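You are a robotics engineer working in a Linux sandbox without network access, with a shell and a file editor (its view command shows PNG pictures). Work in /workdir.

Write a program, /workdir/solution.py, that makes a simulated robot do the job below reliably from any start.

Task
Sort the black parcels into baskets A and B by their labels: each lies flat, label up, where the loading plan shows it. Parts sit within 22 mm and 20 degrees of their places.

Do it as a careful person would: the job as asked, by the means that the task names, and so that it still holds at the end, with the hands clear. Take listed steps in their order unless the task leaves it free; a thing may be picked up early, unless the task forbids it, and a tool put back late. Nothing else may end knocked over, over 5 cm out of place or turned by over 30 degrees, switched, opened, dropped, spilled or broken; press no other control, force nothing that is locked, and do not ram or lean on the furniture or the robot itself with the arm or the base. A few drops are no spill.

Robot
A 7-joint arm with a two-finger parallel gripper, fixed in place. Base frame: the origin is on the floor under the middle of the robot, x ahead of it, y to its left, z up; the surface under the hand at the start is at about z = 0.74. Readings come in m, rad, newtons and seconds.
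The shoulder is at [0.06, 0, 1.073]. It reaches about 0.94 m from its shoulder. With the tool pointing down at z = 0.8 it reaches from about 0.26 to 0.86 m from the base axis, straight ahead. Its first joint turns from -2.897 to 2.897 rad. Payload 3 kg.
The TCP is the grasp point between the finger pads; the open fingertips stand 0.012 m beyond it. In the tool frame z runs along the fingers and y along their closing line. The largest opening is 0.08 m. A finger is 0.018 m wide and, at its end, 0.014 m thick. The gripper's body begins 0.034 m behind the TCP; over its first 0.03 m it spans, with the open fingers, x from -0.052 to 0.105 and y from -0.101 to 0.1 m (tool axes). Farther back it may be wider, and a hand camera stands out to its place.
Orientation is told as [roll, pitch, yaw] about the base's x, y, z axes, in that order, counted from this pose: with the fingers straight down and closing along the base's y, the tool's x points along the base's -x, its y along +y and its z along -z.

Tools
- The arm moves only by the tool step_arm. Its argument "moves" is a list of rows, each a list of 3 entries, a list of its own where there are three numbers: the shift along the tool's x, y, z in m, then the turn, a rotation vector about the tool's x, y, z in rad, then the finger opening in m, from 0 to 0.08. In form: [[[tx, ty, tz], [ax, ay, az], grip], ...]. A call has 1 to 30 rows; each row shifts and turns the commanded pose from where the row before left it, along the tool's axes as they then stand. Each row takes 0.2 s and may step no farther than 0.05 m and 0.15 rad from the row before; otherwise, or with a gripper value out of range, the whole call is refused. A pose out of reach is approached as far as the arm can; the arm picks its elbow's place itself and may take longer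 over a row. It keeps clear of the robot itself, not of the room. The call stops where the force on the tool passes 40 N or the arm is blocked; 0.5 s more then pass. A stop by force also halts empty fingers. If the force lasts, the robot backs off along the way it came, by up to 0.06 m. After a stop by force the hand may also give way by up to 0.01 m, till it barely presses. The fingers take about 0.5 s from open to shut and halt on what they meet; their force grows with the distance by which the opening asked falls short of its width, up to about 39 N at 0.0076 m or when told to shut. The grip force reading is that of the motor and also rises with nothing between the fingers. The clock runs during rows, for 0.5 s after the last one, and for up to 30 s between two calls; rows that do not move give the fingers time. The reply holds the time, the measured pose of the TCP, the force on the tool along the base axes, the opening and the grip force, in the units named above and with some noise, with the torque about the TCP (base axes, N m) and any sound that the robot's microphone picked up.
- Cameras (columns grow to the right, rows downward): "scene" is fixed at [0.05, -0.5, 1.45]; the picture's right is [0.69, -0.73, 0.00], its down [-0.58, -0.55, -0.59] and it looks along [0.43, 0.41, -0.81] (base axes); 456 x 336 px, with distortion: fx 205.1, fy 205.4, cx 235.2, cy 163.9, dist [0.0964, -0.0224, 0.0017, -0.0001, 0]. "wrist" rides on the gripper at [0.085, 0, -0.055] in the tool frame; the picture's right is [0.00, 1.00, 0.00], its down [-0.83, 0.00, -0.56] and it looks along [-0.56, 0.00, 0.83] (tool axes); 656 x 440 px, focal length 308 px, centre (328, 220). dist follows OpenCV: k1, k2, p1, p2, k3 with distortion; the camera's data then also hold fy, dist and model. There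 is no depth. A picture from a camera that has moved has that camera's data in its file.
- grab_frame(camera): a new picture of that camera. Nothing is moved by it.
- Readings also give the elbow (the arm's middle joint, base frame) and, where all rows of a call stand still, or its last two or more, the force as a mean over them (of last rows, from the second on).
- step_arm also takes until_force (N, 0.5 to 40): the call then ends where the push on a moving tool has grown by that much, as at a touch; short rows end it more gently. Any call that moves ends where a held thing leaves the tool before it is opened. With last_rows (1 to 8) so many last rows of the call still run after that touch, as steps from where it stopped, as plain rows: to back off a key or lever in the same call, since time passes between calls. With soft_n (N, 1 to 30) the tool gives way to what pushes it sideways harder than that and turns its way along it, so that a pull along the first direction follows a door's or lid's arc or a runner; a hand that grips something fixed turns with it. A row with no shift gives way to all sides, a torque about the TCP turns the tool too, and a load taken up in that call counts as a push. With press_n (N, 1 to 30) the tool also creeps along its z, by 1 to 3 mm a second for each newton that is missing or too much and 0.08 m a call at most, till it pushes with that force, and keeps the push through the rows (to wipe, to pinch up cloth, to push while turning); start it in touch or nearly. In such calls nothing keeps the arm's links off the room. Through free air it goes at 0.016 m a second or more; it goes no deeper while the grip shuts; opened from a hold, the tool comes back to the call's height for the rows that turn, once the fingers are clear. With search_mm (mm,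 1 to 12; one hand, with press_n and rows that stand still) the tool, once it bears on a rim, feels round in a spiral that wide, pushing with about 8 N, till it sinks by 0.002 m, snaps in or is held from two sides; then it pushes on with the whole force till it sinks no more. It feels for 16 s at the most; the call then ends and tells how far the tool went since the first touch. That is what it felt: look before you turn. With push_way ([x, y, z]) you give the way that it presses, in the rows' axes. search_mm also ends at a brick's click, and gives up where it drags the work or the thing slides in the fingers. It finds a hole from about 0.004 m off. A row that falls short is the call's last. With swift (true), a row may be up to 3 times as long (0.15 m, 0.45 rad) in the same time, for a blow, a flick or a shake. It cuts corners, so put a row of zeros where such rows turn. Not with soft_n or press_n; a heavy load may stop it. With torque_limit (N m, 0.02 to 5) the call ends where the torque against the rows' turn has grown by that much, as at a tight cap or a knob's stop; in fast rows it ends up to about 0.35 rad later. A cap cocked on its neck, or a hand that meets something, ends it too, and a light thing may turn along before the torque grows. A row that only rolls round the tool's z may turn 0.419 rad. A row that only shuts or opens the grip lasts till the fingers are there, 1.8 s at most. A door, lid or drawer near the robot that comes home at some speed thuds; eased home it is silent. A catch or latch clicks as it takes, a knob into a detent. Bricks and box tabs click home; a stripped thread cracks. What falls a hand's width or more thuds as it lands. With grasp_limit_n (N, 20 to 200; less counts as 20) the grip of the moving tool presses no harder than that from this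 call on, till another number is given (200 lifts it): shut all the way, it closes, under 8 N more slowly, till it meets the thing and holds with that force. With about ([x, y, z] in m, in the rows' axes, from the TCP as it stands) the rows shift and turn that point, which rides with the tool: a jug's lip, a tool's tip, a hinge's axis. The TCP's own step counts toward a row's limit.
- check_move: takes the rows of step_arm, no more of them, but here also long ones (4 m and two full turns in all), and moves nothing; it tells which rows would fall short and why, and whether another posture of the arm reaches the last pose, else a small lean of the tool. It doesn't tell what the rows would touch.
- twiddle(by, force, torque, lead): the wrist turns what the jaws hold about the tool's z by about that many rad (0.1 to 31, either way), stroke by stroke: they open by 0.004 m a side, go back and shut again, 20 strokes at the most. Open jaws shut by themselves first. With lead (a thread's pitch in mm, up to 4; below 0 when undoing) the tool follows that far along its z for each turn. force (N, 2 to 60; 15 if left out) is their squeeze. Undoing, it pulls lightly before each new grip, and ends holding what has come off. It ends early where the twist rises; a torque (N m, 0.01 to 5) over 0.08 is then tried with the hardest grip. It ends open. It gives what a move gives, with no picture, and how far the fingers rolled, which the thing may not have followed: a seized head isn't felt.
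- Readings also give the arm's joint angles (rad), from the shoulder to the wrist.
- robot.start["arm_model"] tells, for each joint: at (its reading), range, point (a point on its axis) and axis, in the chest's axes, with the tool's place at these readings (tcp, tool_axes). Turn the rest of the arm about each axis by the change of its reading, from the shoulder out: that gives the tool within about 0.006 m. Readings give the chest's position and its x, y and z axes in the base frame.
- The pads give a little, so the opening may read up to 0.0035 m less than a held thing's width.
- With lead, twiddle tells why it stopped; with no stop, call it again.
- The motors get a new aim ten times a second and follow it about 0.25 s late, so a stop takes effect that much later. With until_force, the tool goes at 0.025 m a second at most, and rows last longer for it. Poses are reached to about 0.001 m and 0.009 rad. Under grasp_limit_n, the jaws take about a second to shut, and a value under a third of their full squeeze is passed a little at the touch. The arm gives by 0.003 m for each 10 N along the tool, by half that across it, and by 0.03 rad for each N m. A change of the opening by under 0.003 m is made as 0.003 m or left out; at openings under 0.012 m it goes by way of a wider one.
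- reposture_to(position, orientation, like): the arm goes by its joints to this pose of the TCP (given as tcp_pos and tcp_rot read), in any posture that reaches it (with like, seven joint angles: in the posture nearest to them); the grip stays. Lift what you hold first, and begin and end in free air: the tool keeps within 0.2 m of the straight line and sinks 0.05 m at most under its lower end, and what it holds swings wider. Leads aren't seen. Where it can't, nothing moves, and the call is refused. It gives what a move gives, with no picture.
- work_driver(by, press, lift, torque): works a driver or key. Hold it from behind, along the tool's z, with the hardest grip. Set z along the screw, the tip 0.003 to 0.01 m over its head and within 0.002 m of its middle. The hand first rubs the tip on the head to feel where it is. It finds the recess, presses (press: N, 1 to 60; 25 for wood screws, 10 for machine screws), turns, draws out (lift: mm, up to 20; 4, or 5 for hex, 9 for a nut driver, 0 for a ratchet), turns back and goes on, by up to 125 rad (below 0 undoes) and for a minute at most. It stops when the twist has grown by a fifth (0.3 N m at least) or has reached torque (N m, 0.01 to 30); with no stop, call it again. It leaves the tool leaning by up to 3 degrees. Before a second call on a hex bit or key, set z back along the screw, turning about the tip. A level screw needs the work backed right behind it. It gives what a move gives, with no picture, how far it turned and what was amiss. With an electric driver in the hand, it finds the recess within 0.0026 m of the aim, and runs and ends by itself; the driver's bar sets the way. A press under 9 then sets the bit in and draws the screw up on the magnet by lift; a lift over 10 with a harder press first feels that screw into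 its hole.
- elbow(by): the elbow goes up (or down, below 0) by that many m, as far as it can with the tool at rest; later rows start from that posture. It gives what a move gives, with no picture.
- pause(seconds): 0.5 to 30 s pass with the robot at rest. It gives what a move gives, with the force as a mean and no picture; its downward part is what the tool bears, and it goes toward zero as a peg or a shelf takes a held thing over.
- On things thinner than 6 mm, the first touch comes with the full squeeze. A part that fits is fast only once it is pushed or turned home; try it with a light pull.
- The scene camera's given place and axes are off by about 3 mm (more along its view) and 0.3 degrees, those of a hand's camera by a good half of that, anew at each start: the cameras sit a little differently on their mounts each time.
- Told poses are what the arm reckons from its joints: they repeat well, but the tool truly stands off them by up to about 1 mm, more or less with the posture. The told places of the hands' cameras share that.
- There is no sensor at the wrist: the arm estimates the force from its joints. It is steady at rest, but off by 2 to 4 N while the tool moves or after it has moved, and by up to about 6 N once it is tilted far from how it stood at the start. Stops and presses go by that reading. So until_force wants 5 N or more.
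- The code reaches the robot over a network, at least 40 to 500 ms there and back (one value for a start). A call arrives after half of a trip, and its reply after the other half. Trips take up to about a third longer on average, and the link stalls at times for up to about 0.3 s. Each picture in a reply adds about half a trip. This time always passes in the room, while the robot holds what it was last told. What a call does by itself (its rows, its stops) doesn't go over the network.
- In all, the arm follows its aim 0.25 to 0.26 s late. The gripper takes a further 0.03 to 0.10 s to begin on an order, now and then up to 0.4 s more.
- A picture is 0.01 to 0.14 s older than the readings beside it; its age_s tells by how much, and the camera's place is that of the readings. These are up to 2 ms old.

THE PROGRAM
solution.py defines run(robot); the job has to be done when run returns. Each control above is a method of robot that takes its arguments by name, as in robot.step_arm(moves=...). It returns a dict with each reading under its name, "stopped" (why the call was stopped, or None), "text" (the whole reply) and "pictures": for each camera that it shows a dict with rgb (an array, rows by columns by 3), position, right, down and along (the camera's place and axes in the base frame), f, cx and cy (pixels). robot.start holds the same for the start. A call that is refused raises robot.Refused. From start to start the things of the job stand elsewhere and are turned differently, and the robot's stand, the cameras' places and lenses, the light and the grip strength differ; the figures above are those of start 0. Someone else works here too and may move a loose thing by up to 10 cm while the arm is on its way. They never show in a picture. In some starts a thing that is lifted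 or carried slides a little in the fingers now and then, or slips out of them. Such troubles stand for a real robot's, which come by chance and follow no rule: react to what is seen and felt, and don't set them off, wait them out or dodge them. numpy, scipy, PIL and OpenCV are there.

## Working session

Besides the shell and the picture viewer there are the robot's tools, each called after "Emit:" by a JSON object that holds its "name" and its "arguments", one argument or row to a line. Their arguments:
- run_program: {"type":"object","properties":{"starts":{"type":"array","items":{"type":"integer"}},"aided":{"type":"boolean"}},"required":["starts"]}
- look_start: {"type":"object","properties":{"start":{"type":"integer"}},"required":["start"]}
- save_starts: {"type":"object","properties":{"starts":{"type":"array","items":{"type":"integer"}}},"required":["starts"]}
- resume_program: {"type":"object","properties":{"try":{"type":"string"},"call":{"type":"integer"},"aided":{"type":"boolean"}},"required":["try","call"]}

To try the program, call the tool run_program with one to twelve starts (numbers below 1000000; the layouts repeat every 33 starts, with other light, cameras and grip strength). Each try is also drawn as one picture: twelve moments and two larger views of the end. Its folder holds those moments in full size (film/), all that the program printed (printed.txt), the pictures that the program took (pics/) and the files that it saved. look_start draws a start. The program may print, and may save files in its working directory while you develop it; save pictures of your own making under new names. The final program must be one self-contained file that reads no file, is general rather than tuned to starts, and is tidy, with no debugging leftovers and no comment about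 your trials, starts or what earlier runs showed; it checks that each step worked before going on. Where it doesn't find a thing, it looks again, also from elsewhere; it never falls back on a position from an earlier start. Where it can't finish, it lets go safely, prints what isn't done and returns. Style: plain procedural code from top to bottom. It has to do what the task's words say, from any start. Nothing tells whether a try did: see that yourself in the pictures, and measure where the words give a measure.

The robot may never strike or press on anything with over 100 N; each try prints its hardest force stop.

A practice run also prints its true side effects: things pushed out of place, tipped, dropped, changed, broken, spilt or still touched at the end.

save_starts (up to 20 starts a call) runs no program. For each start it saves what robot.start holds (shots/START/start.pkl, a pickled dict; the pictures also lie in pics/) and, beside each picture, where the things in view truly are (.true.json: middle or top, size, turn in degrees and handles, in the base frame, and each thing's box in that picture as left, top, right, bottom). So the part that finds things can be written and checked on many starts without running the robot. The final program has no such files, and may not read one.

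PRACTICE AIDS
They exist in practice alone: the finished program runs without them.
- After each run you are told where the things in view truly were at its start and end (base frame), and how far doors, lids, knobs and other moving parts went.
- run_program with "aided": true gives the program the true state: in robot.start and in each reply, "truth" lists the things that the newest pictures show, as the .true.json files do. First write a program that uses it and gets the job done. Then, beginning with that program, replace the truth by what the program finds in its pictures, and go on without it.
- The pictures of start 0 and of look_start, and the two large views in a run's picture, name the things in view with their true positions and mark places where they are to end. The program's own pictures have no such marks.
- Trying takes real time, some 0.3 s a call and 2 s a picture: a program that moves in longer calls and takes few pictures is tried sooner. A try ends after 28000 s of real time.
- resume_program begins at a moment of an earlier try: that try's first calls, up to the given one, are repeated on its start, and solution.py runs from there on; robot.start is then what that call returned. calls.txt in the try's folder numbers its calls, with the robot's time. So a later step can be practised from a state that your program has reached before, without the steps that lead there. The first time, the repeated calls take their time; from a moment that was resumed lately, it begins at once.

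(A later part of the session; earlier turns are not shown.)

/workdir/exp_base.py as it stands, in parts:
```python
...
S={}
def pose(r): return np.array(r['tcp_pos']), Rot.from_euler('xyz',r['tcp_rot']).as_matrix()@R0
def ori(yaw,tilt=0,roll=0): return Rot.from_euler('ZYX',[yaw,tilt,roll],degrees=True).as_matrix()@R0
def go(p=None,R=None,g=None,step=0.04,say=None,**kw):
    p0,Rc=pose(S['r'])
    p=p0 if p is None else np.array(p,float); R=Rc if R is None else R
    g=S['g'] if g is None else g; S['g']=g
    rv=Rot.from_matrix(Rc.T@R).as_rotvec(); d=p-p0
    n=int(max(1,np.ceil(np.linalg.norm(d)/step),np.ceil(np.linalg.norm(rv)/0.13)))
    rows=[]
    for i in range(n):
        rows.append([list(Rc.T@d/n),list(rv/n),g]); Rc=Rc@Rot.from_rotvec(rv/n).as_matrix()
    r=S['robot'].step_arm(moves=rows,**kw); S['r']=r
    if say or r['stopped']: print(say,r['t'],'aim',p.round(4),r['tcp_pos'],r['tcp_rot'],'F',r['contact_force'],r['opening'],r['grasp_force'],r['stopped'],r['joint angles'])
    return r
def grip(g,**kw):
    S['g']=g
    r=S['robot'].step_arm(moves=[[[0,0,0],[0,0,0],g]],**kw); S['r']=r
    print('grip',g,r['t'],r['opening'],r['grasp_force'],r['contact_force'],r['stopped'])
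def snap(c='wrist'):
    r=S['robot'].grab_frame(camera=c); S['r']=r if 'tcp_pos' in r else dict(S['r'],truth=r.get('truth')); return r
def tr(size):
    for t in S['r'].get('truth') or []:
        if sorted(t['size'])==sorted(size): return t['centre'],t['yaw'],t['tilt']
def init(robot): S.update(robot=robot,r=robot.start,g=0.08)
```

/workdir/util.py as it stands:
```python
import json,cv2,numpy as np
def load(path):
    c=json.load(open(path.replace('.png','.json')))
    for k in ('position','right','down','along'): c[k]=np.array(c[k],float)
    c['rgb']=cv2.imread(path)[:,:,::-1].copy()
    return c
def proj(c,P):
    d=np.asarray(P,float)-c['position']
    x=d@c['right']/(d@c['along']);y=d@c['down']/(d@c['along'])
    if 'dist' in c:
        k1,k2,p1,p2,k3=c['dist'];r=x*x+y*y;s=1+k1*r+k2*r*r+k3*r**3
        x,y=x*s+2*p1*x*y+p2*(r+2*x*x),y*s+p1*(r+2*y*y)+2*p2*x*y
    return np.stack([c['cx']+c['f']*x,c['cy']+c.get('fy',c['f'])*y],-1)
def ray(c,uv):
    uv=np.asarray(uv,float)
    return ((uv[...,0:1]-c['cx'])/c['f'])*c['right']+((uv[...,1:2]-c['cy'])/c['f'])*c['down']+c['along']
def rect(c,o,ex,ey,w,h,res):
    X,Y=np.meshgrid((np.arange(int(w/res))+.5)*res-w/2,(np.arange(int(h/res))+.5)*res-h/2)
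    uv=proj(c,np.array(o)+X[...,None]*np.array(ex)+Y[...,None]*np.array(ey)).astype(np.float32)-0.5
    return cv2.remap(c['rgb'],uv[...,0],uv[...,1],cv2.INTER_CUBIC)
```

View /workdir/v/a.png

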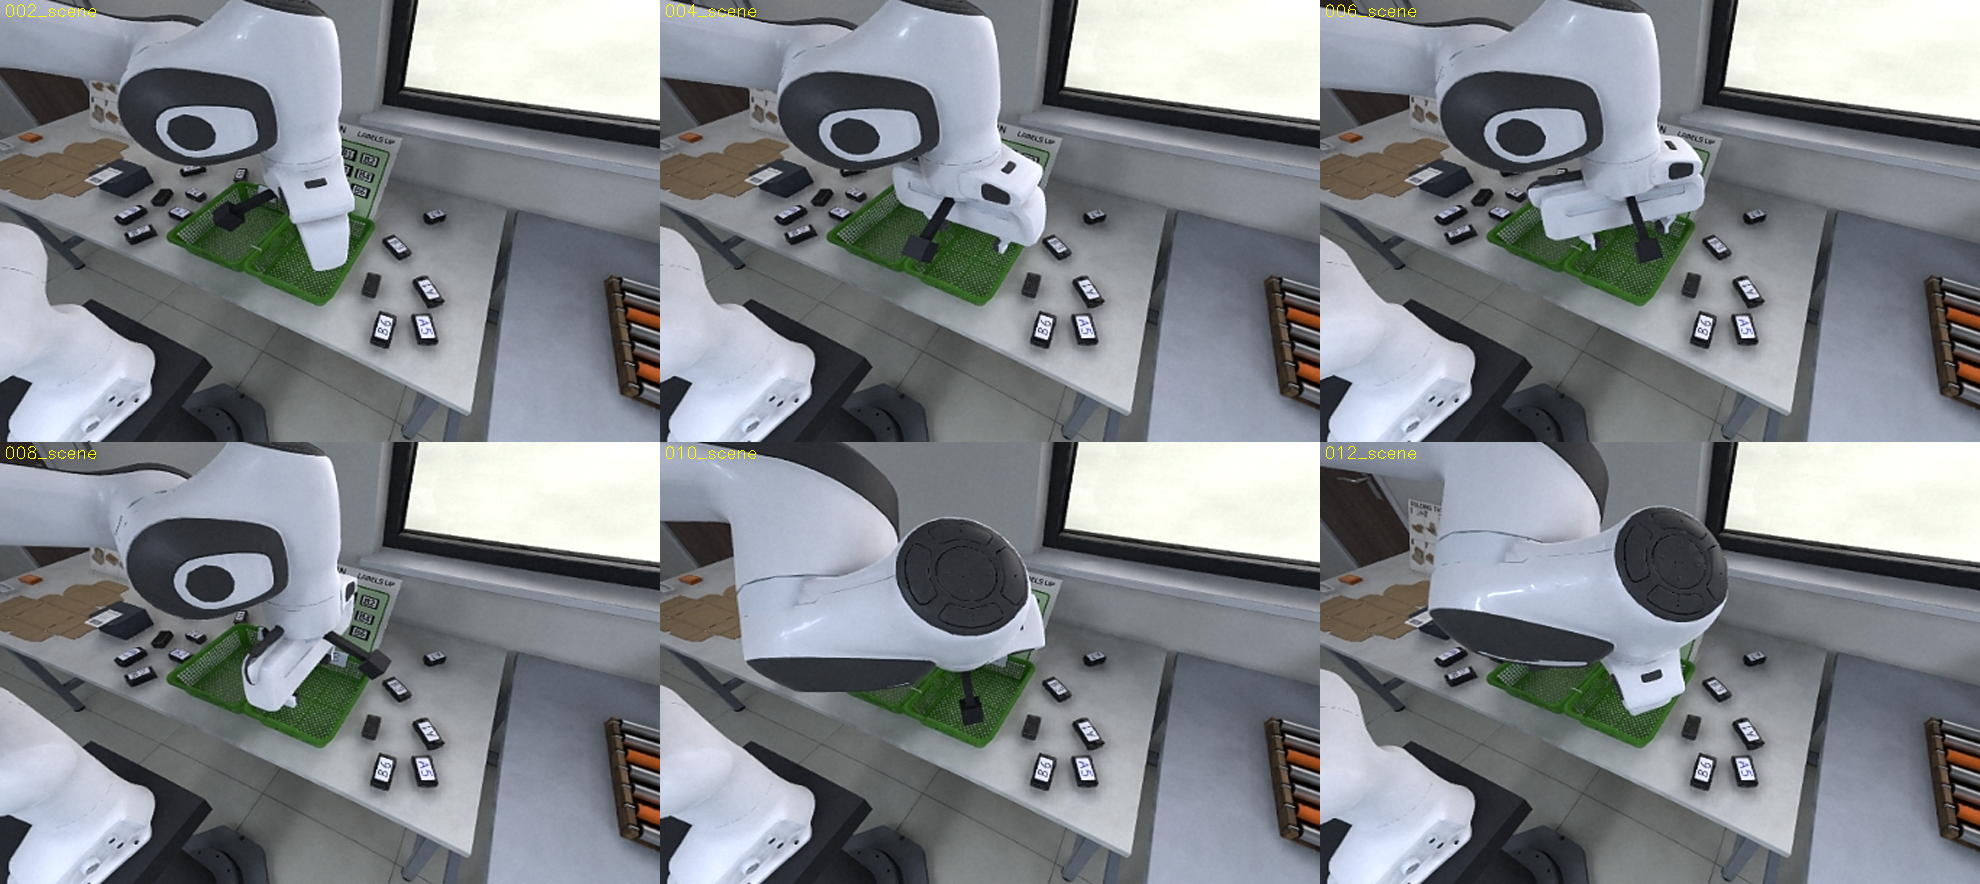

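View /workdir/v/b.png

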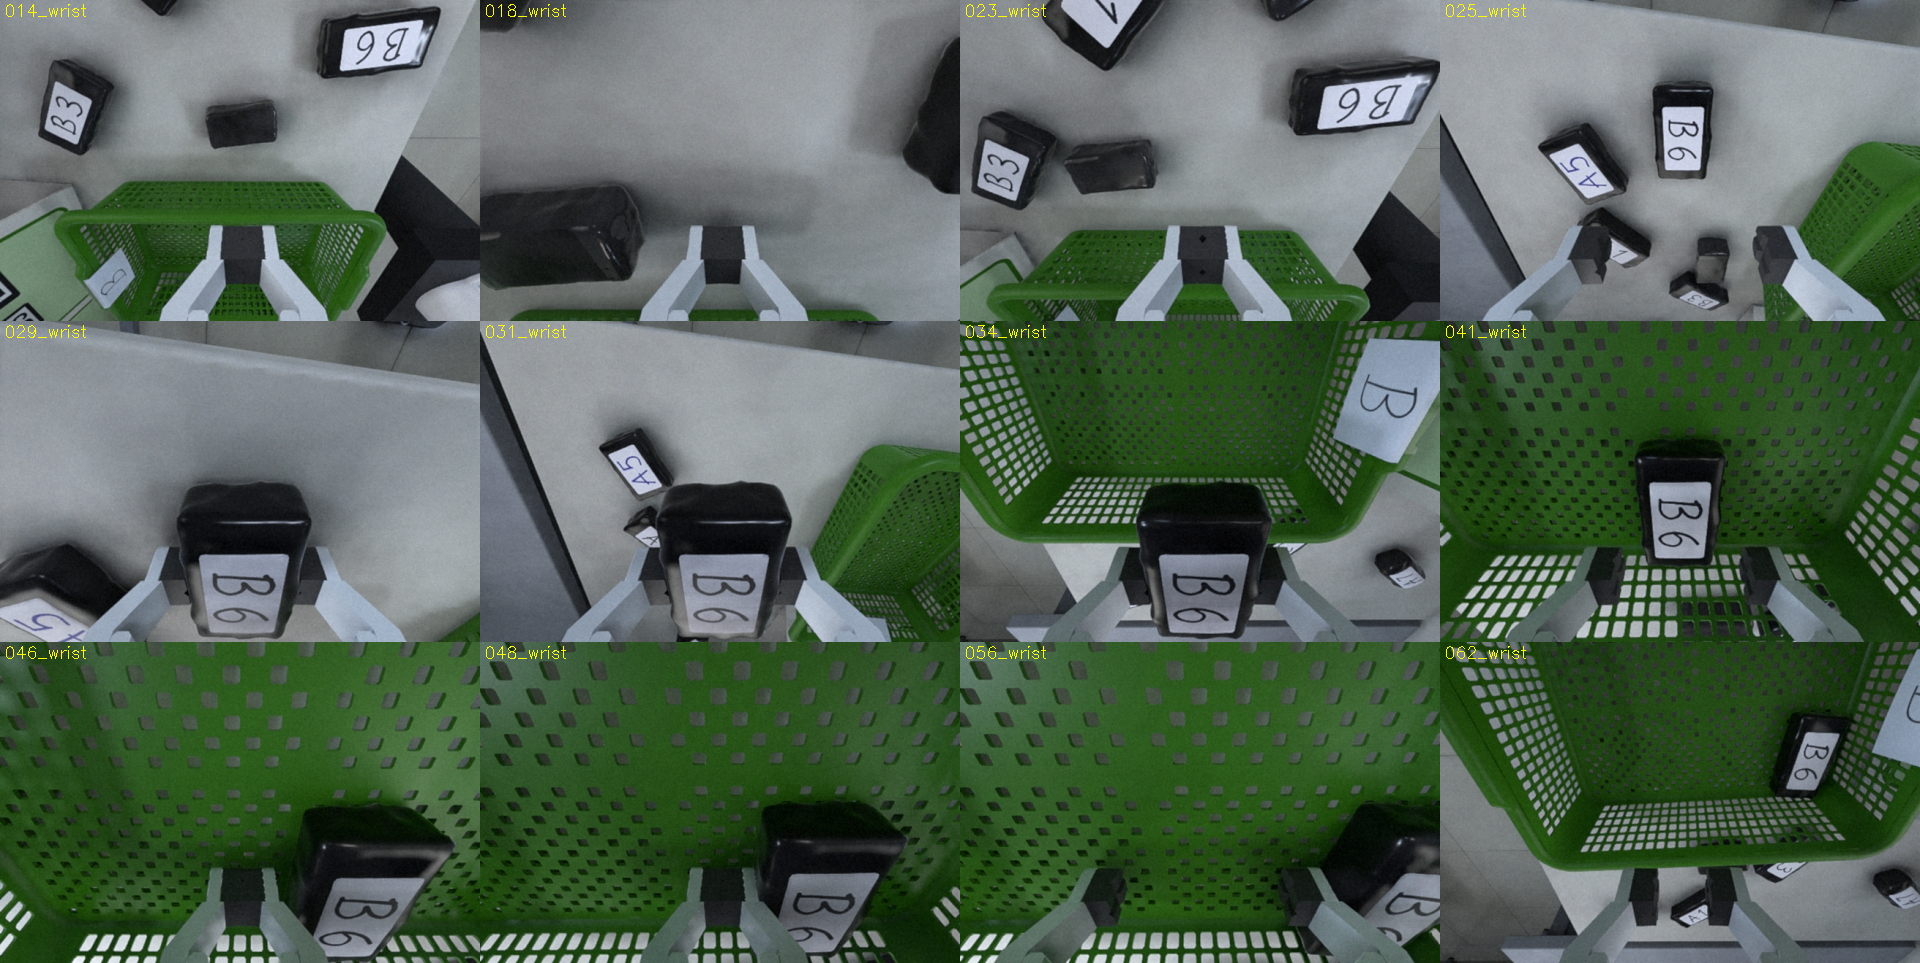

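```bash
cd /workdir; cat exp_base.py > solution.py; cat >> solution.py <<'EOF'
def run(robot):
    init(robot)
    A3=[0.066,0.038,0.025];B6=[0.08,0.043,0.024];A1=[0.084,0.042,0.023];BK=[0.485,0.308,0.089];A5=[0.072,0.045,0.021]
    def near(sz,g,dy=0):
        for k in range(3):
            c,yaw,_=tr(sz); yaw=(yaw+90)%180-90
            go([c[0],c[1],0.88],ori(yaw),g=g); go([c[0],c[1],0.795]); snap()
            if np.linalg.norm(np.array(tr(sz)[0])-c)<0.002: return c,yaw
            print('moved'); go([c[0],c[1],0.88])
    go([0.45,-0.45,1.0],ori(0)); snap()
    # drag tests
    c,yaw=near(B6,0.0)
    go([c[0],c[1],0.765],say='touch',until_force=6,step=0.003); print(tr(B6))
    p,R=pose(S['r'])
    go(p+[0,0.02,0],R,say='drag',step=0.005,press_n=6); print(tr(B6))
    p,R=pose(S['r'])
    go(p,ori(yaw+30),say='twist',press_n=6); print(tr(B6))
    p,R=pose(S['r'])
    go(p+[0.02,-0.02,0],R,say='drag plain',step=0.005); print(tr(B6))
    p,R=pose(S['r'])
    go(p,ori(yaw),say='twist plain'); print(tr(B6))
    go(p+[0,0,0.1],say='up'); snap(); print(tr(B6))
    for sz,to in ((B6,(0.53,-0.2495)),(A5,(0.47,-0.2495)),(A1,(0.53,-0.005))):
        go([0.45,-0.45,0.95],ori(0)); snap()
        c,yaw=near(sz,0.065)
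        go([c[0],c[1],0.757],until_force=8); grip(0.0,grasp_limit_n=20)
        go([c[0],c[1],0.9]); go([*to,0.9],ori(-90)); go([*to,0.78]); go([*to,0.75],until_force=6,step=0.004,say='set'); grip(0.052); go([*to,0.9])
    go([0.45,-0.5,0.95],ori(0),g=0.0); snap()
    for th,ro in ((0,0),(30,0),(45,0),(55,0),(65,0),(0,0),(-20,0),(-30,0),(-45,0),(-60,0),(0,20),(0,30),(0,45)):
        go([0.47,-0.53,0.87],ori(0,th,ro))
        go([0.47,-0.53,0.83 if abs(th)>50 or ro>30 else 0.80],ori(0,th,ro))
        go([0.47,-0.53,0.74],ori(0,th,ro),until_force=6,step=0.004,say=f'probe {th} {ro}')
        if th in(45,-45): snap('scene')
        go([0.47,-0.53,0.87],ori(0,th,ro))
EOF
```

```text
(no output)
```

Emit:
{"name": "run_program", "arguments": {
  "starts": [2],
  "aided": true
}}

```text
start 2: the program crashed; ended at 105 s after 73 calls; force stops 0; side effects: none; picture: runs/006_start2/film.png
truly, at the start (base frame, m): route parcel middle [0.524, -0.506, 0.752], turned 45.0 degrees; route parcel middle [0.478, 0.254, 0.756], turned -93.0 degrees; route parcel middle [0.481, -0.376, 0.753], turned 8.0 degrees; route parcel middle [0.687, 0.415, 0.754], turned -33.0 degrees; route parcel middle [0.421, -0.525, 0.751], turned -151.0 degrees; route parcel middle [0.731, 0.234, 0.755], turned 27.0 degrees; route parcel middle [0.811, -0.451, 0.757], turned 140.0 degrees; route parcel middle [0.413, 0.388, 0.755], turned 172.0 degrees; route parcel middle [0.364, 0.29, 0.754], turned -26.0 degrees; route parcel middle [0.638, -0.389, 0.75], turned -125.0 degrees; route parcel middle [0.52, 0.381, 0.753], turned 24.0 degrees; route parcel middle [0.575, 0.292, 0.755], turned 86.0 degrees; route parcel middle [0.378, -0.446, 0.752], turned 7.0 degrees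; double basket middle [0.5, -0.08, 0.785], turned -90.0 degrees; loading plan middle [0.799, -0.09, 0.873], turned -95.0 degrees
truly, at the end (base frame, m): route parcel middle [0.481, -0.376, 0.753], turned 8.0 degrees; route parcel middle [0.687, 0.415, 0.754], turned -33.0 degrees; route parcel middle [0.471, -0.249, 0.754], turned 90.0 degrees; route parcel middle [0.731, 0.234, 0.755], turned 27.0 degrees; route parcel middle [0.811, -0.451, 0.757], turned 140.0 degrees; route parcel middle [0.638, -0.389, 0.75], turned -125.0 degrees; route parcel middle [0.548, -0.248, 0.755], turned -91.0 degrees; steel roller middle [0.478, -0.96, 0.764], turned 180.0 degrees; brake roller middle [0.522, -0.96, 0.764], turned 0.0 degrees
ed pose now lies on the row's line, as far along as the tool got [-0.145, 0.483, -0.321, 2.405, 0.494, 0.312, 0.668]
grip 0.052 51.6 0.0522 0.0 [-0.6, 1.5, 0.6] None
grip 0.0 63.0 0.0415 18.6 [-0.4, 1.5, 0.5] None
set 72.3 aim [ 0.53  -0.005  0.75 ] [0.5298, -0.0048, 0.7607] [0.0, 0.002, -1.569] F [0.0, 1.2, 0.3] 0.0415 18.4 stopped in row 7: the force on the tool changed by as much as was asked; the commanded pose now lies on the row's line, as far along as the tool got [0.274, 0.466, -0.216, 2.44, 0.393, 0.262, 1.267]
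grip 0.052 73.5 0.0516 0.0 [0.0, 1.3, 0.8] None
probe 0 0 83.9 aim [ 0.47 -0.53  0.74] [0.4702, -0.5305, 0.7515] [0.0, 0.0, -0.002] F [-0.2, 1.2, 0.1] 0.0 20.4 stopped in row 15: the force on the tool changed by as much as was asked; the commanded pose now lies on the row's line, as far along as the tool got [-0.555, 0.902, -0.394, 1.653, 0.494, 0.688, -1.199]
probe 30 0 91.0 aim [ 0.47 -0.53  0.74] [0.469, -0.5297, 0.7547] [0.002, 0.523, -0.002] F [0.0, 1.4, 0.8] 0.0 19.8 stopped in row 13: the force on the tool changed by as much as was asked; the commanded pose now lies on the row's line, as far along as the tool got [-0.438, 1.138, -0.555, 1.258, 0.145, 1.216, -0.869]
probe 45 0 97.7 aim [ 0.47 -0.53  0.74] [0.4701, -0.5302, 0.7544] [0.003, 0.787, 0.003] F [-0.2, 2.6, 1.1] 0.0 20.3 stopped in row 13: the force on the tool changed by as much as was asked; the commanded pose now lies on the row's line, as far along as the tool got [-0.494, 1.356, -0.557, 0.852, 0.01, 1.581, -0.805]
probe 55 0 101.9 aim [ 0.47 -0.53  0.74] [0.4678, -0.5294, 0.8295] [-0.003, 0.962, -0.004] F [0.4, 1.6, -0.5] 0.0 20.5 None [-0.536, 1.429, -0.595, 0.55, -0.091, 1.916, -0.86]
Traceback (most recent call last):
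  File "solution.py", line 60, in run
    go([0.47,-0.53,0.74],ori(0,th,ro),until_force=6,step=0.004,say=f'probe {th} {ro}')
    ~~^^^^^^^^^^^^^^^^^^^^^^^^^^^^^^^^^^^^^^^^^^^^^^^^^^^^^^^^^^^^^^^^^^^^^^^^^^^^^^^^
  File "solution.py", line 16, in go
    r=S['robot'].step_arm(moves=rows,**kw); S['r']=r
Refused: the rows must be a list of 1 to 30 entries
```

```bash
cd /workdir; cut -c1-150 runs/006_start2/printed.txt
```

```text
touch 8.0 aim [ 0.378 -0.446  0.765] [0.378, -0.4453, 0.7756] [-0.004, 0.0, 0.12] F [0.3, 0.9, 0.7] 0.0 17.5 stopped in row 10: the force on the tool 
([0.379, -0.446, 0.752], 7.0, 0)
drag 9.5 aim [ 0.378  -0.4253  0.7756] [0.3781, -0.4261, 0.7756] [-0.005, 0.0, 0.12] F [-0.5, -0.8, 5.8] 0.0 17.4 None [-0.632, 0.529, -0.258, 2.25, 0
([0.379, -0.428, 0.752], 6.0, 0)
twist 11.1 aim [ 0.3781 -0.4261  0.7756] [0.379, -0.4246, 0.7754] [0.002, 0.0, 0.648] F [0.3, 3.3, 7.1] 0.0 17.0 None [-0.75, 0.515, -0.152, 2.253, 0.
([0.378, -0.429, 0.752], 16.0, 0)
drag plain 12.9 aim [ 0.399  -0.4446  0.7754] [0.3976, -0.4455, 0.7756] [0.002, 0.002, 0.646] F [-0.6, 3.9, 7.8] 0.0 17.6 None [-0.752, 0.564, -0.154,
([0.396, -0.449, 0.752], 16.0, 0)
twist plain 14.5 aim [ 0.3976 -0.4455  0.7756] [0.398, -0.4457, 0.7756] [-0.002, 0.0, 0.124] F [-0.6, 0.7, 7.4] 0.0 17.3 None [-0.648, 0.578, -0.246, 
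([0.397, -0.448, 0.752], -8.0, 0)
up 15.7 aim [ 0.3976 -0.4455  0.8756] [0.3969, -0.4451, 0.8728] [-0.002, 0.0, 0.124] F [0.2, 0.8, -0.9] 0.0 17.1 None [-0.583, 0.351, -0.335, 2.192, 0
([0.396, -0.448, 0.752], -8.0, 0)
grip 0.0 23.1 0.0426 18.1 [-0.6, 1.0, 0.2] None
set 30.7 aim [ 0.53   -0.2495  0.75  ] [0.5299, -0.2488, 0.7597] [-0.001, -0.002, -1.576] F [-1.1, 1.1, -0.5] 0.0426 18.0 stopped in row 7: the force 
grip 0.052 31.5 0.0525 0.2 [-1.2, 1.1, -0.5] None
grip 0.0 42.3 0.0444 17.6 [-0.2, 1.8, 0.3] None
set 50.7 aim [ 0.47   -0.2495  0.75  ] [0.4698, -0.2497, 0.7663] [-0.001, 0.0, -1.574] F [-0.5, 1.2, 0.3] 0.0441 16.7 stopped in row 5: the force on t
grip 0.052 51.6 0.0522 0.0 [-0.6, 1.5, 0.6] None
grip 0.0 63.0 0.0415 18.6 [-0.4, 1.5, 0.5] None
set 72.3 aim [ 0.53  -0.005  0.75 ] [0.5298, -0.0048, 0.7607] [0.0, 0.002, -1.569] F [0.0, 1.2, 0.3] 0.0415 18.4 stopped in row 7: the force on the to
grip 0.052 73.5 0.0516 0.0 [0.0, 1.3, 0.8] None
probe 0 0 83.9 aim [ 0.47 -0.53  0.74] [0.4702, -0.5305, 0.7515] [0.0, 0.0, -0.002] F [-0.2, 1.2, 0.1] 0.0 20.4 stopped in row 15: the force on the to
probe 30 0 91.0 aim [ 0.47 -0.53  0.74] [0.469, -0.5297, 0.7547] [0.002, 0.523, -0.002] F [0.0, 1.4, 0.8] 0.0 19.8 stopped in row 13: the force on the
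probe 45 0 97.7 aim [ 0.47 -0.53  0.74] [0.4701, -0.5302, 0.7544] [0.003, 0.787, 0.003] F [-0.2, 2.6, 1.1] 0.0 20.3 stopped in row 13: the force on th
probe 55 0 101.9 aim [ 0.47 -0.53  0.74] [0.4678, -0.5294, 0.8295] [-0.003, 0.962, -0.004] F [0.4, 1.6, -0.5] 0.0 20.5 None [-0.536, 1.429, -0.595, 0.
Traceback (most recent call last):
  File "solution.py", line 60, in run
    go([0.47,-0.53,0.74],ori(0,th,ro),until_force=6,step=0.004,say=f'probe {th} {ro}')
    ~~^^^^^^^^^^^^^^^^^^^^^^^^^^^^^^^^^^^^^^^^^^^^^^^^^^^^^^^^^^^^^^^^^^^^^^^^^^^^^^^^
  File "solution.py", line 16, in go
    r=S['robot'].step_arm(moves=rows,**kw); S['r']=r
Refused: the rows must be a list of 1 to 30 entries
```

```bash
cd /workdir; tail -22 runs/006_start2/calls.txt | tr '\n' ';'; sed -i 's/n=int(max(1,np.ceil(np.linalg.norm(d)\/step),np.ceil(np.linalg.norm(rv)\/0.13)))/n=min(30,int(max(1,np.ceil(np.linalg.norm(d)\/step),np.ceil(np.linalg.norm(rv)\/0.13))))/' exp_base.py; cat exp_base.py > solution.py; cat >> solution.py <<'EOF'
def run(robot):
    init(robot); S['g']=0
    go([0.42,-0.48,0.9],ori(0))
    for yaw,th,ro in ((0,50,0),(0,55,0),(0,62,0),(0,0,0),(0,-20,0),(0,-28,0),(0,-36,0),(0,-45,0),(0,-55,0),(0,0,20),(0,0,30),(0,0,45)):
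        x=0.36 if th>0 else 0.47
        y=-0.48 if th>0 else -0.53
        go([x,y,0.87],ori(yaw,th,ro))
        go([x,y,0.83 if abs(th)>50 or ro>30 else 0.80],ori(yaw,th,ro))
        go([x,y,0.74],ori(yaw,th,ro),until_force=6,step=0.004,say=f'probe {th} {ro}')
        if th in(55,-45): snap('scene')
        go([x,y,0.87],ori(yaw,th,ro))
EOF
```

```text
51 74.9 s step_arm;52 78.0 s step_arm;53 78.1 s grab_frame;54 79.4 s step_arm;55 80.4 s step_arm;56 83.9 s step_arm;57 85.1 s step_arm;58 86.7 s step_arm;59 87.7 s step_arm;60 91.0 s step_arm;61 92.2 s step_arm;62 93.4 s step_arm;63 94.4 s step_arm;64 97.7 s step_arm;65 97.7 s grab_frame;66 99.0 s step_arm;67 100.0 s step_arm;68 101.1 s step_arm;69 101.9 s step_arm;70 102.9 s step_arm;71 103.6 s step_arm;72 104.4 s step_arm;
```

Emit:
{"name": "resume_program", "arguments": {
  "try": "runs/006_start2",
  "call": 61,
  "aided": true
}}

```text
start 2: the program ran to its end; ended at 178 s after 51 calls; force stops 0; side effects: none; picture: runs/007_start2/film.png
truly, at the start (base frame, m): route parcel middle [0.524, -0.506, 0.752], turned 45.0 degrees; route parcel middle [0.478, 0.254, 0.756], turned -93.0 degrees; route parcel middle [0.481, -0.376, 0.753], turned 8.0 degrees; route parcel middle [0.687, 0.415, 0.754], turned -33.0 degrees; route parcel middle [0.421, -0.525, 0.751], turned -151.0 degrees; route parcel middle [0.731, 0.234, 0.755], turned 27.0 degrees; route parcel middle [0.811, -0.451, 0.757], turned 140.0 degrees; route parcel middle [0.413, 0.388, 0.755], turned 172.0 degrees; route parcel middle [0.364, 0.29, 0.754], turned -26.0 degrees; route parcel middle [0.638, -0.389, 0.75], turned -125.0 degrees; route parcel middle [0.52, 0.381, 0.753], turned 24.0 degrees; route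 parcel middle [0.575, 0.292, 0.755], turned 86.0 degrees; route parcel middle [0.378, -0.446, 0.752], turned 7.0 degrees; double basket middle [0.5, -0.08, 0.785], turned -90.0 degrees; loading plan middle [0.799, -0.09, 0.873], turned -95.0 degrees
truly, at the end (base frame, m): route parcel middle [0.53, -0.004, 0.755], turned -90.0 degrees; route parcel middle [0.478, 0.254, 0.756], turned -93.0 degrees; route parcel middle [0.481, -0.376, 0.753], turned 8.0 degrees; route parcel middle [0.687, 0.415, 0.754], turned -33.0 degrees; route parcel middle [0.471, -0.249, 0.754], turned 90.0 degrees; route parcel middle [0.731, 0.234, 0.755], turned 27.0 degrees; route parcel middle [0.811, -0.451, 0.757], turned 140.0 degrees; route parcel middle [0.413, 0.388, 0.755], turned 172.0 degrees; route parcel middle [0.364, 0.29, 0.754], turned -26.0 degrees; route parcel middle [0.638, -0.389, 0.75], turned -125.0 degrees; route parcel middle [0.52, 0.381, 0.753], turned 24.0 degrees; route parcel middle [0.575, 0.292, 0.755], turned 86.0 degrees; route parcel middle [0.548, -0.248, 0.755], turned -91.0 degrees; steel roller middle [0.478, -0.96, 0.764], turned 180.0 degrees; brake roller middle [0.522, -0.96, 0.764], turned 0.0 degrees
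s line, as far along as the tool got [-0.604, 0.885, -0.339, 1.663, 0.436, 0.663, -1.183]
probe -20 0 130.3 aim [ 0.47 -0.53  0.74] [0.4687, -0.5298, 0.7537] [0.002, -0.351, -0.005] F [-0.4, 2.5, 0.7] 0.0 19.5 stopped in row 15: the force on the tool changed by as much as was asked; the commanded pose now lies on the row's line, as far along as the tool got [-0.819, 0.812, -0.108, 1.775, 0.843, 0.473, -1.625]
probe -28 0 136.7 aim [ 0.47 -0.53  0.74] [0.4693, -0.5291, 0.7541] [0.003, -0.49, -0.002] F [0.0, 2.3, 0.4] 0.0 19.5 stopped in row 13: the force on the tool changed by as much as was asked; the commanded pose now lies on the row's line, as far along as the tool got [-0.93, 0.805, 0.003, 1.785, 1.033, 0.454, -1.854]
probe -36 0 143.4 aim [ 0.47 -0.53  0.74] [0.4698, -0.5299, 0.7544] [0.0, -0.616, -0.003] F [-0.7, 1.5, 1.4] 0.0 19.7 stopped in row 15: the force on the tool changed by as much as was asked; the commanded pose now lies on the row's line, as far along as the tool got [-1.014, 0.81, 0.077, 1.784, 1.22, 0.473, -2.065]
probe -45 0 149.1 aim [ 0.47 -0.53  0.74] [0.4692, -0.5298, 0.7709] [0.003, -0.775, -0.002] F [0.0, 3.3, 0.3] 0.0 19.6 stopped in row 9: the force on the tool changed by as much as was asked; the commanded pose now lies on the row's line, as far along as the tool got [-1.096, 0.782, 0.126, 1.805, 1.405, 0.564, -2.269]
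probe -55 0 155.7 aim [ 0.47 -0.53  0.74] [0.4698, -0.5303, 0.7887] [0.007, -0.954, -0.005] F [-0.9, 1.8, 0.8] 0.0 19.8 stopped in row 13: the force on the tool changed by as much as was asked; the commanded pose now lies on the row's line, as far along as the tool got [-1.168, 0.766, 0.152, 1.826, 1.562, 0.707, -2.436]
probe 0 20 163.3 aim [ 0.47 -0.53  0.74] [0.4704, -0.5295, 0.755] [0.344, 0.002, -0.002] F [0.6, 2.1, 0.2] 0.0 20.2 stopped in row 13: the force on the tool changed by as much as was asked; the commanded pose now lies on the row's line, as far along as the tool got [-0.806, 0.991, -0.206, 1.347, 0.408, 1.138, -1.176]
probe 0 30 169.6 aim [ 0.47 -0.53  0.74] [0.4701, -0.5301, 0.7564] [0.518, 0.003, 0.0] F [0.3, 1.4, 0.9] 0.0 20.2 stopped in row 13: the force on the tool changed by as much as was asked; the commanded pose now lies on the row's line, as far along as the tool got [-0.892, 1.114, -0.157, 1.105, 0.419, 1.405, -1.164]
probe 0 45 176.0 aim [ 0.47 -0.53  0.74] [0.4683, -0.5272, 0.8199] [0.779, 0.0, -0.004] F [0.9, 0.3, 0.4] 0.0 20.0 None [-1.164, 1.363, 0.382, 0.562, 0.052, 1.899, -0.946]
```

```bash
cd /workdir; cut -c1-130 runs/007_start2/printed.txt|head -5; python3 -c "
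from util import *
import glob
fs=sorted(glob.glob('runs/005_start2/pics/*wrist.png'))
a=cv2.imread('runs/005_start2/pics/018_wrist.png')[280:440,200:460];b=cv2.imread('runs/005_start2/pics/056_wrist.png')[280:440,0:260];c=cv2.imread('runs/005_start2/pics/029_wrist.png')[280:440,60:320]
cv2.imwrite('v/a.png',cv2.resize(np.hstack([a,b,c]),None,fx=2.5,fy=2.5,interpolation=cv2.INTER_CUBIC))
"
```

```text
probe 50 0 100.0 aim [ 0.36 -0.48  0.74] [0.3598, -0.4807, 0.7544] [0.0, 0.869, 0.0] F [0.3, 1.5, 0.8] 0.0 19.4 stopped in row 13:
probe 55 0 107.5 aim [ 0.36 -0.48  0.74] [0.36, -0.4805, 0.7565] [0.004, 0.963, 0.004] F [0.3, 1.6, 0.3] 0.0 19.7 stopped in row 2
probe 62 0 115.2 aim [ 0.36 -0.48  0.74] [0.3601, -0.48, 0.7641] [0.0, 1.079, 0.003] F [0.2, 2.5, 0.7] 0.0 20.0 stopped in row 19:
probe 0 0 123.4 aim [ 0.47 -0.53  0.74] [0.47, -0.5306, 0.7517] [-0.002, -0.007, 0.009] F [-0.5, 1.4, 0.5] 0.0 19.7 stopped in row
probe -20 0 130.3 aim [ 0.47 -0.53  0.74] [0.4687, -0.5298, 0.7537] [0.002, -0.351, -0.005] F [-0.4, 2.5, 0.7] 0.0 19.5 stopped in
```

View /workdir/v/a.png

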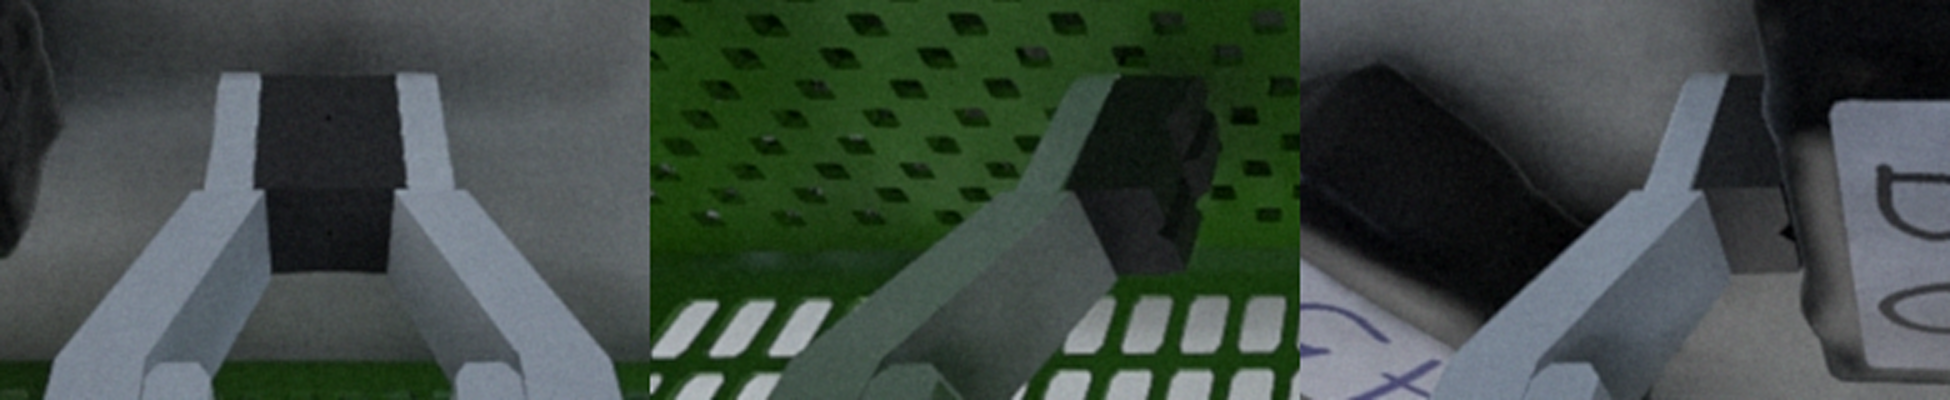

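```bash
cd /workdir; ls runs/007_start2/pics runs/006_start2/pics | tr '\n' ' '; python3 -c "
import cv2,numpy as np
a=cv2.imread('shots/12/pics/000_scene.png')[0:130,40:200];b=cv2.imread('shots/1/pics/000_scene.png')[0:130,60:220];c=cv2.imread('shots/10/pics/000_scene.png')[0:130,110:270];d=cv2.imread('runs/005_start2/pics/008_scene.png')[100:230,130:290]
cv2.imwrite('v/a.png',cv2.resize(np.hstack([a,b,c,d]),None,fx=3,fy=3,interpolation=cv2.INTER_CUBIC))
"
```

```text
runs/006_start2/pics: 000_scene.json 000_scene.png 000_wrist.json 000_wrist.png 002_wrist.json 002_wrist.png 006_wrist.json 006_wrist.png 014_wrist.json 014_wrist.png 017_wrist.json 017_wrist.png 020_wrist.json 020_wrist.png 033_wrist.json 033_wrist.png 036_wrist.json 036_wrist.png 049_wrist.json 049_wrist.png 053_wrist.json 053_wrist.png 066_wrist.json 066_wrist.png 081_scene.json 081_scene.png  runs/007_start2/pics: 089_scene.json 089_scene.png 119_scene.json 119_scene.png 
```

View /workdir/v/a.png

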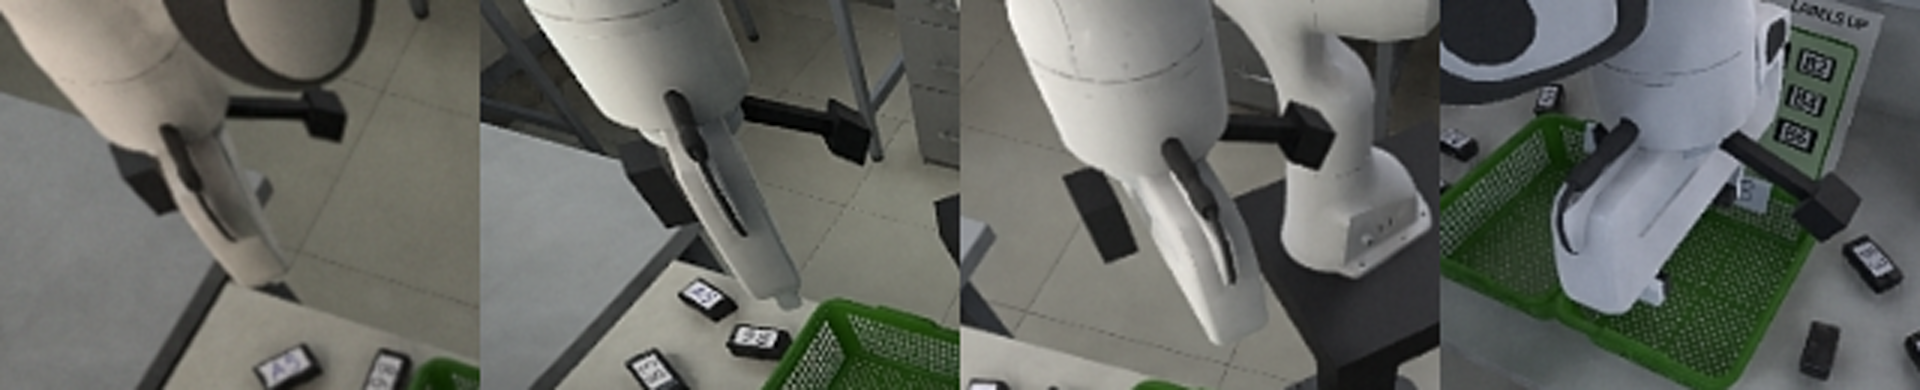

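```bash
cd /workdir; cat > t_basket0.py <<'EOF'
from util import *
import pickle
out=[]
for s in range(20):
    d=pickle.load(open(f'shots/{s}/start.pkl','rb'))
    c=d['pictures']['scene']
    rgb=cv2.GaussianBlur(c['rgb'].astype(np.float32),(0,0),1.0)
    r,g,b=rgb.transpose(2,0,1)
    gr=(g-np.maximum(r,b))/(g+8)
    X,Y=np.meshgrid(np.arange(-1,1,.005),np.arange(-1,1,.005))
    P=np.dstack([X,Y,X*0+.79]); uv=proj(c,P).astype(np.float32)
    dd=P-c['position']; ok=(dd@c['along'])/np.linalg.norm(dd,axis=2)>.45
    m=((cv2.remap(gr,uv[...,0],uv[...,1],cv2.INTER_LINEAR)>.22)&ok).astype(np.uint8)
    m=cv2.morphologyEx(m,cv2.MORPH_CLOSE,np.ones((3,3)))
    m=cv2.morphologyEx(m,cv2.MORPH_OPEN,np.ones((7,7)))
    m=cv2.morphologyEx(m,cv2.MORPH_CLOSE,np.ones((9,9)))
    n,l,st,ce=cv2.connectedComponentsWithStats(m)
    k=1+np.argmax(st[1:,4])
    (cx,cy),wh,a=cv2.minAreaRect(np.argwhere(l==k)[:,::-1].astype(np.float32))
    print(s,n,(np.array([cx,cy])*.005-1).round(3),(np.array(wh)*.005).round(2),round(a),st[k,4]*.005**2)
    out.append(m*255)
cv2.imwrite('v/a.png',np.vstack([np.hstack(out[i:i+5]) for i in range(0,20,5)])[::2,::2])
EOF
python3 t_basket0.py
```

```text
0 2 [ 0.495 -0.055] [0.5  0.27] 90 0.107075
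1 2 [0.328 0.34 ] [0.34 0.51] 45 0.138575
2 2 [ 0.521 -0.057] [0.51 0.34] 89 0.14125000000000001
3 2 [0.368 0.337] [0.31 0.47] 44 0.107225
4 2 [0.307 0.395] [0.31 0.5 ] 44 0.1272
5 2 [0.385 0.298] [0.34 0.43] 45 0.12507500000000002
6 2 [0.286 0.426] [0.32 0.51] 45 0.1379
7 2 [0.394 0.401] [0.32 0.51] 45 0.1374
8 2 [0.409 0.351] [0.33 0.51] 45 0.140825
9 3 [0.45 0.01] [0.47 0.31] 90 0.116625
10 2 [0.336 0.426] [0.32 0.5 ] 45 0.13592500000000002
11 2 [ 0.47  -0.103] [0.5  0.34] 90 0.1504
12 2 [0.34  0.363] [0.31 0.5 ] 45 0.125925
13 2 [0.381 0.326] [0.32 0.51] 46 0.13725
14 2 [ 0.38 -0.25] [0.5  0.32] 45 0.1353
15 2 [ 0.475 -0.01 ] [0.5  0.32] 90 0.116
16 2 [ 0.453 -0.11 ] [0.51 0.32] 90 0.14495
17 3 [0.465 0.31 ] [0.23 0.41] 10 0.047400000000000005
18 2 [0.26  0.445] [0.32 0.49] 45 0.138875
19 2 [0.393 0.293] [0.33 0.46] 45 0.134975
```

```bash
cd /workdir; mkdir -p data; cat > collect.py <<'EOF'
import numpy as np, pickle, cv2, os
from scipy.spatial.transform import Rotation as Rot
R0=np.diag([-1.,1,-1]); S={}
def proj(c,P):
    d=np.asarray(P,float)-c['position']
    x=d@c['right']/(d@c['along']);y=d@c['down']/(d@c['along'])
    if 'dist' in c:
        k1,k2,p1,p2,k3=c['dist'];r=x*x+y*y;s=1+k1*r+k2*r*r+k3*r**3
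        x,y=x*s+2*p1*x*y+p2*(r+2*x*x),y*s+p1*(r+2*y*y)+2*p2*x*y
    return np.stack([c['cx']+c['f']*x,c['cy']+c.get('fy',c['f'])*y],-1)
def ori(yaw,tilt=0): return Rot.from_euler('ZY',[yaw,tilt],degrees=True).as_matrix()@R0
def go(p,yaw,tilt,g=0.08):
    r=S['r']; pc=np.array(r['tcp_pos']); Rc=Rot.from_euler('xyz',r['tcp_rot']).as_matrix()@R0
    a=np.r_[pc,S['yt']]; b=np.r_[p,yaw,tilt]
    n=int(max(1,np.ceil(np.linalg.norm((b-a)[:3])/0.045),np.ceil(np.linalg.norm((b-a)[3:])/7.5)))
    rows=[]
    for i in range(1,n+1):
        w=a+(b-a)*i/n; R=ori(*w[3:])
        rows.append([list(Rc.T@(w[:3]-pc)),list(Rot.from_matrix(Rc.T@R).as_rotvec()),g]); pc,Rc=w[:3],R
    rows.append([[0,0,0],[0,0,0],g])
    for i in range(0,len(rows),30): r=S['robot'].step_arm(moves=rows[i:i+30])
    S['r']=r; S['yt']=[yaw,tilt]
    e=np.linalg.norm(np.array(r['tcp_pos'])-p)
    if e>0.004 or r['stopped']: print('short',np.round(p,3),yaw,tilt,round(e,3),r['stopped'],r['joint angles'])
def snap(tag):
    r=S['robot'].grab_frame(camera='wrist'); c=r['pictures']['wrist']
    S['log'].append(dict(tag=tag,cam=c,truth=r.get('truth'),opening=S['r']['opening'],tcp=S['r']['tcp_pos'],rot=S['r']['tcp_rot'],q=S['r']['joint angles'])); return c
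def cam_at(c,yaw,tilt): go(np.array(c)-ori(yaw,tilt)@[0.085,0,-0.055],yaw,tilt)
def green_rect(c,z):
    r,g,b=cv2.GaussianBlur(c['rgb'].astype(np.float32),(0,0),1.0).transpose(2,0,1)
    gr=(g-np.maximum(r,b))/(g+8)
    X,Y=np.meshgrid(np.arange(-1,1,.005),np.arange(-1,1,.005))
    P=np.dstack([X,Y,X*0+z]); uv=proj(c,P).astype(np.float32)
    dd=P-c['position']; ok=(dd@c['along'])/np.linalg.norm(dd,axis=2)>.45
    m=((cv2.remap(gr,uv[...,0],uv[...,1],cv2.INTER_LINEAR)>.22)&ok).astype(np.uint8)
    m=cv2.morphologyEx(m,cv2.MORPH_CLOSE,np.ones((3,3)));m=cv2.morphologyEx(m,cv2.MORPH_OPEN,np.ones((7,7)));m=cv2.morphologyEx(m,cv2.MORPH_CLOSE,np.ones((9,9)))
    n,l,st,ce=cv2.connectedComponentsWithStats(m); k=1+np.argmax(st[1:,4])
    (cx,cy),wh,a=cv2.minAreaRect(np.argwhere(l==k)[:,::-1].astype(np.float32))
    o=np.array([cx,cy])*.005-1
    if wh[0]>wh[1]: a+=90
    az=np.degrees(np.arctan2(o[1],o[0])); a=az+(a-az+90)%180-90
    return o,a
def run(robot):
    S.update(robot=robot,r=robot.start,yt=[0,0],log=[])
    o,_=green_rect(robot.start['pictures']['scene'],.79); az=np.degrees(np.arctan2(o[1],o[0]))
    cam_at([*(o*(1+0.02/np.linalg.norm(o))),1.17],az,34)
    o,a=green_rect(snap('basket'),.829); print(o,a)
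    v=np.array([np.cos(np.radians(a)),np.sin(np.radians(a)),0]); u=np.array([v[1],-v[0],0])
    W=lambda x,y,z: np.r_[o,0.74+z]+x*u+y*v
    cam_at(W(0,0.02,0.40),a,34); snap('basket')
    cam_at(W(0,-0.04,0.36),a,-26); snap('plan')
    cam_at(W(0.09,-0.02,0.30),a+12,-30); snap('plan')
    for sg in (1,-1):
        for x,y,z,yaw,t in ((0.33,0.13,0.30,0,10),(0.47,0.03,0.30,-15,10),(0.46,-0.09,0.28,0,30),(0.32,-0.05,0.28,-20,25)):
            cam_at(W(sg*x,y,z),a+sg*yaw,t); snap('side')
        T=[t for t in (S['log'][-1]['truth'] or []) if 'parcel' in t['name'] and sg*(np.array(t['centre'])-W(0,0,0))@u>0.36 and np.hypot(*t['centre'][:2])<0.75]
        for t in T[:1]:
            c=t['centre']; yaw=a+(t['yaw']-a+70)%180-70
            go([c[0],c[1],0.88],yaw,0); snap('above')
            go([c[0],c[1],0.80],yaw,0); snap('close')
            go([c[0],c[1],0.88],yaw,0)
        cam_at(W(sg*0.12,0,0.32),a,20)
    pickle.dump(dict(log=S['log'],start=robot.start),open('data.pkl','wb'))
EOF
cp collect.py solution.py
```

```text
(no output)
```

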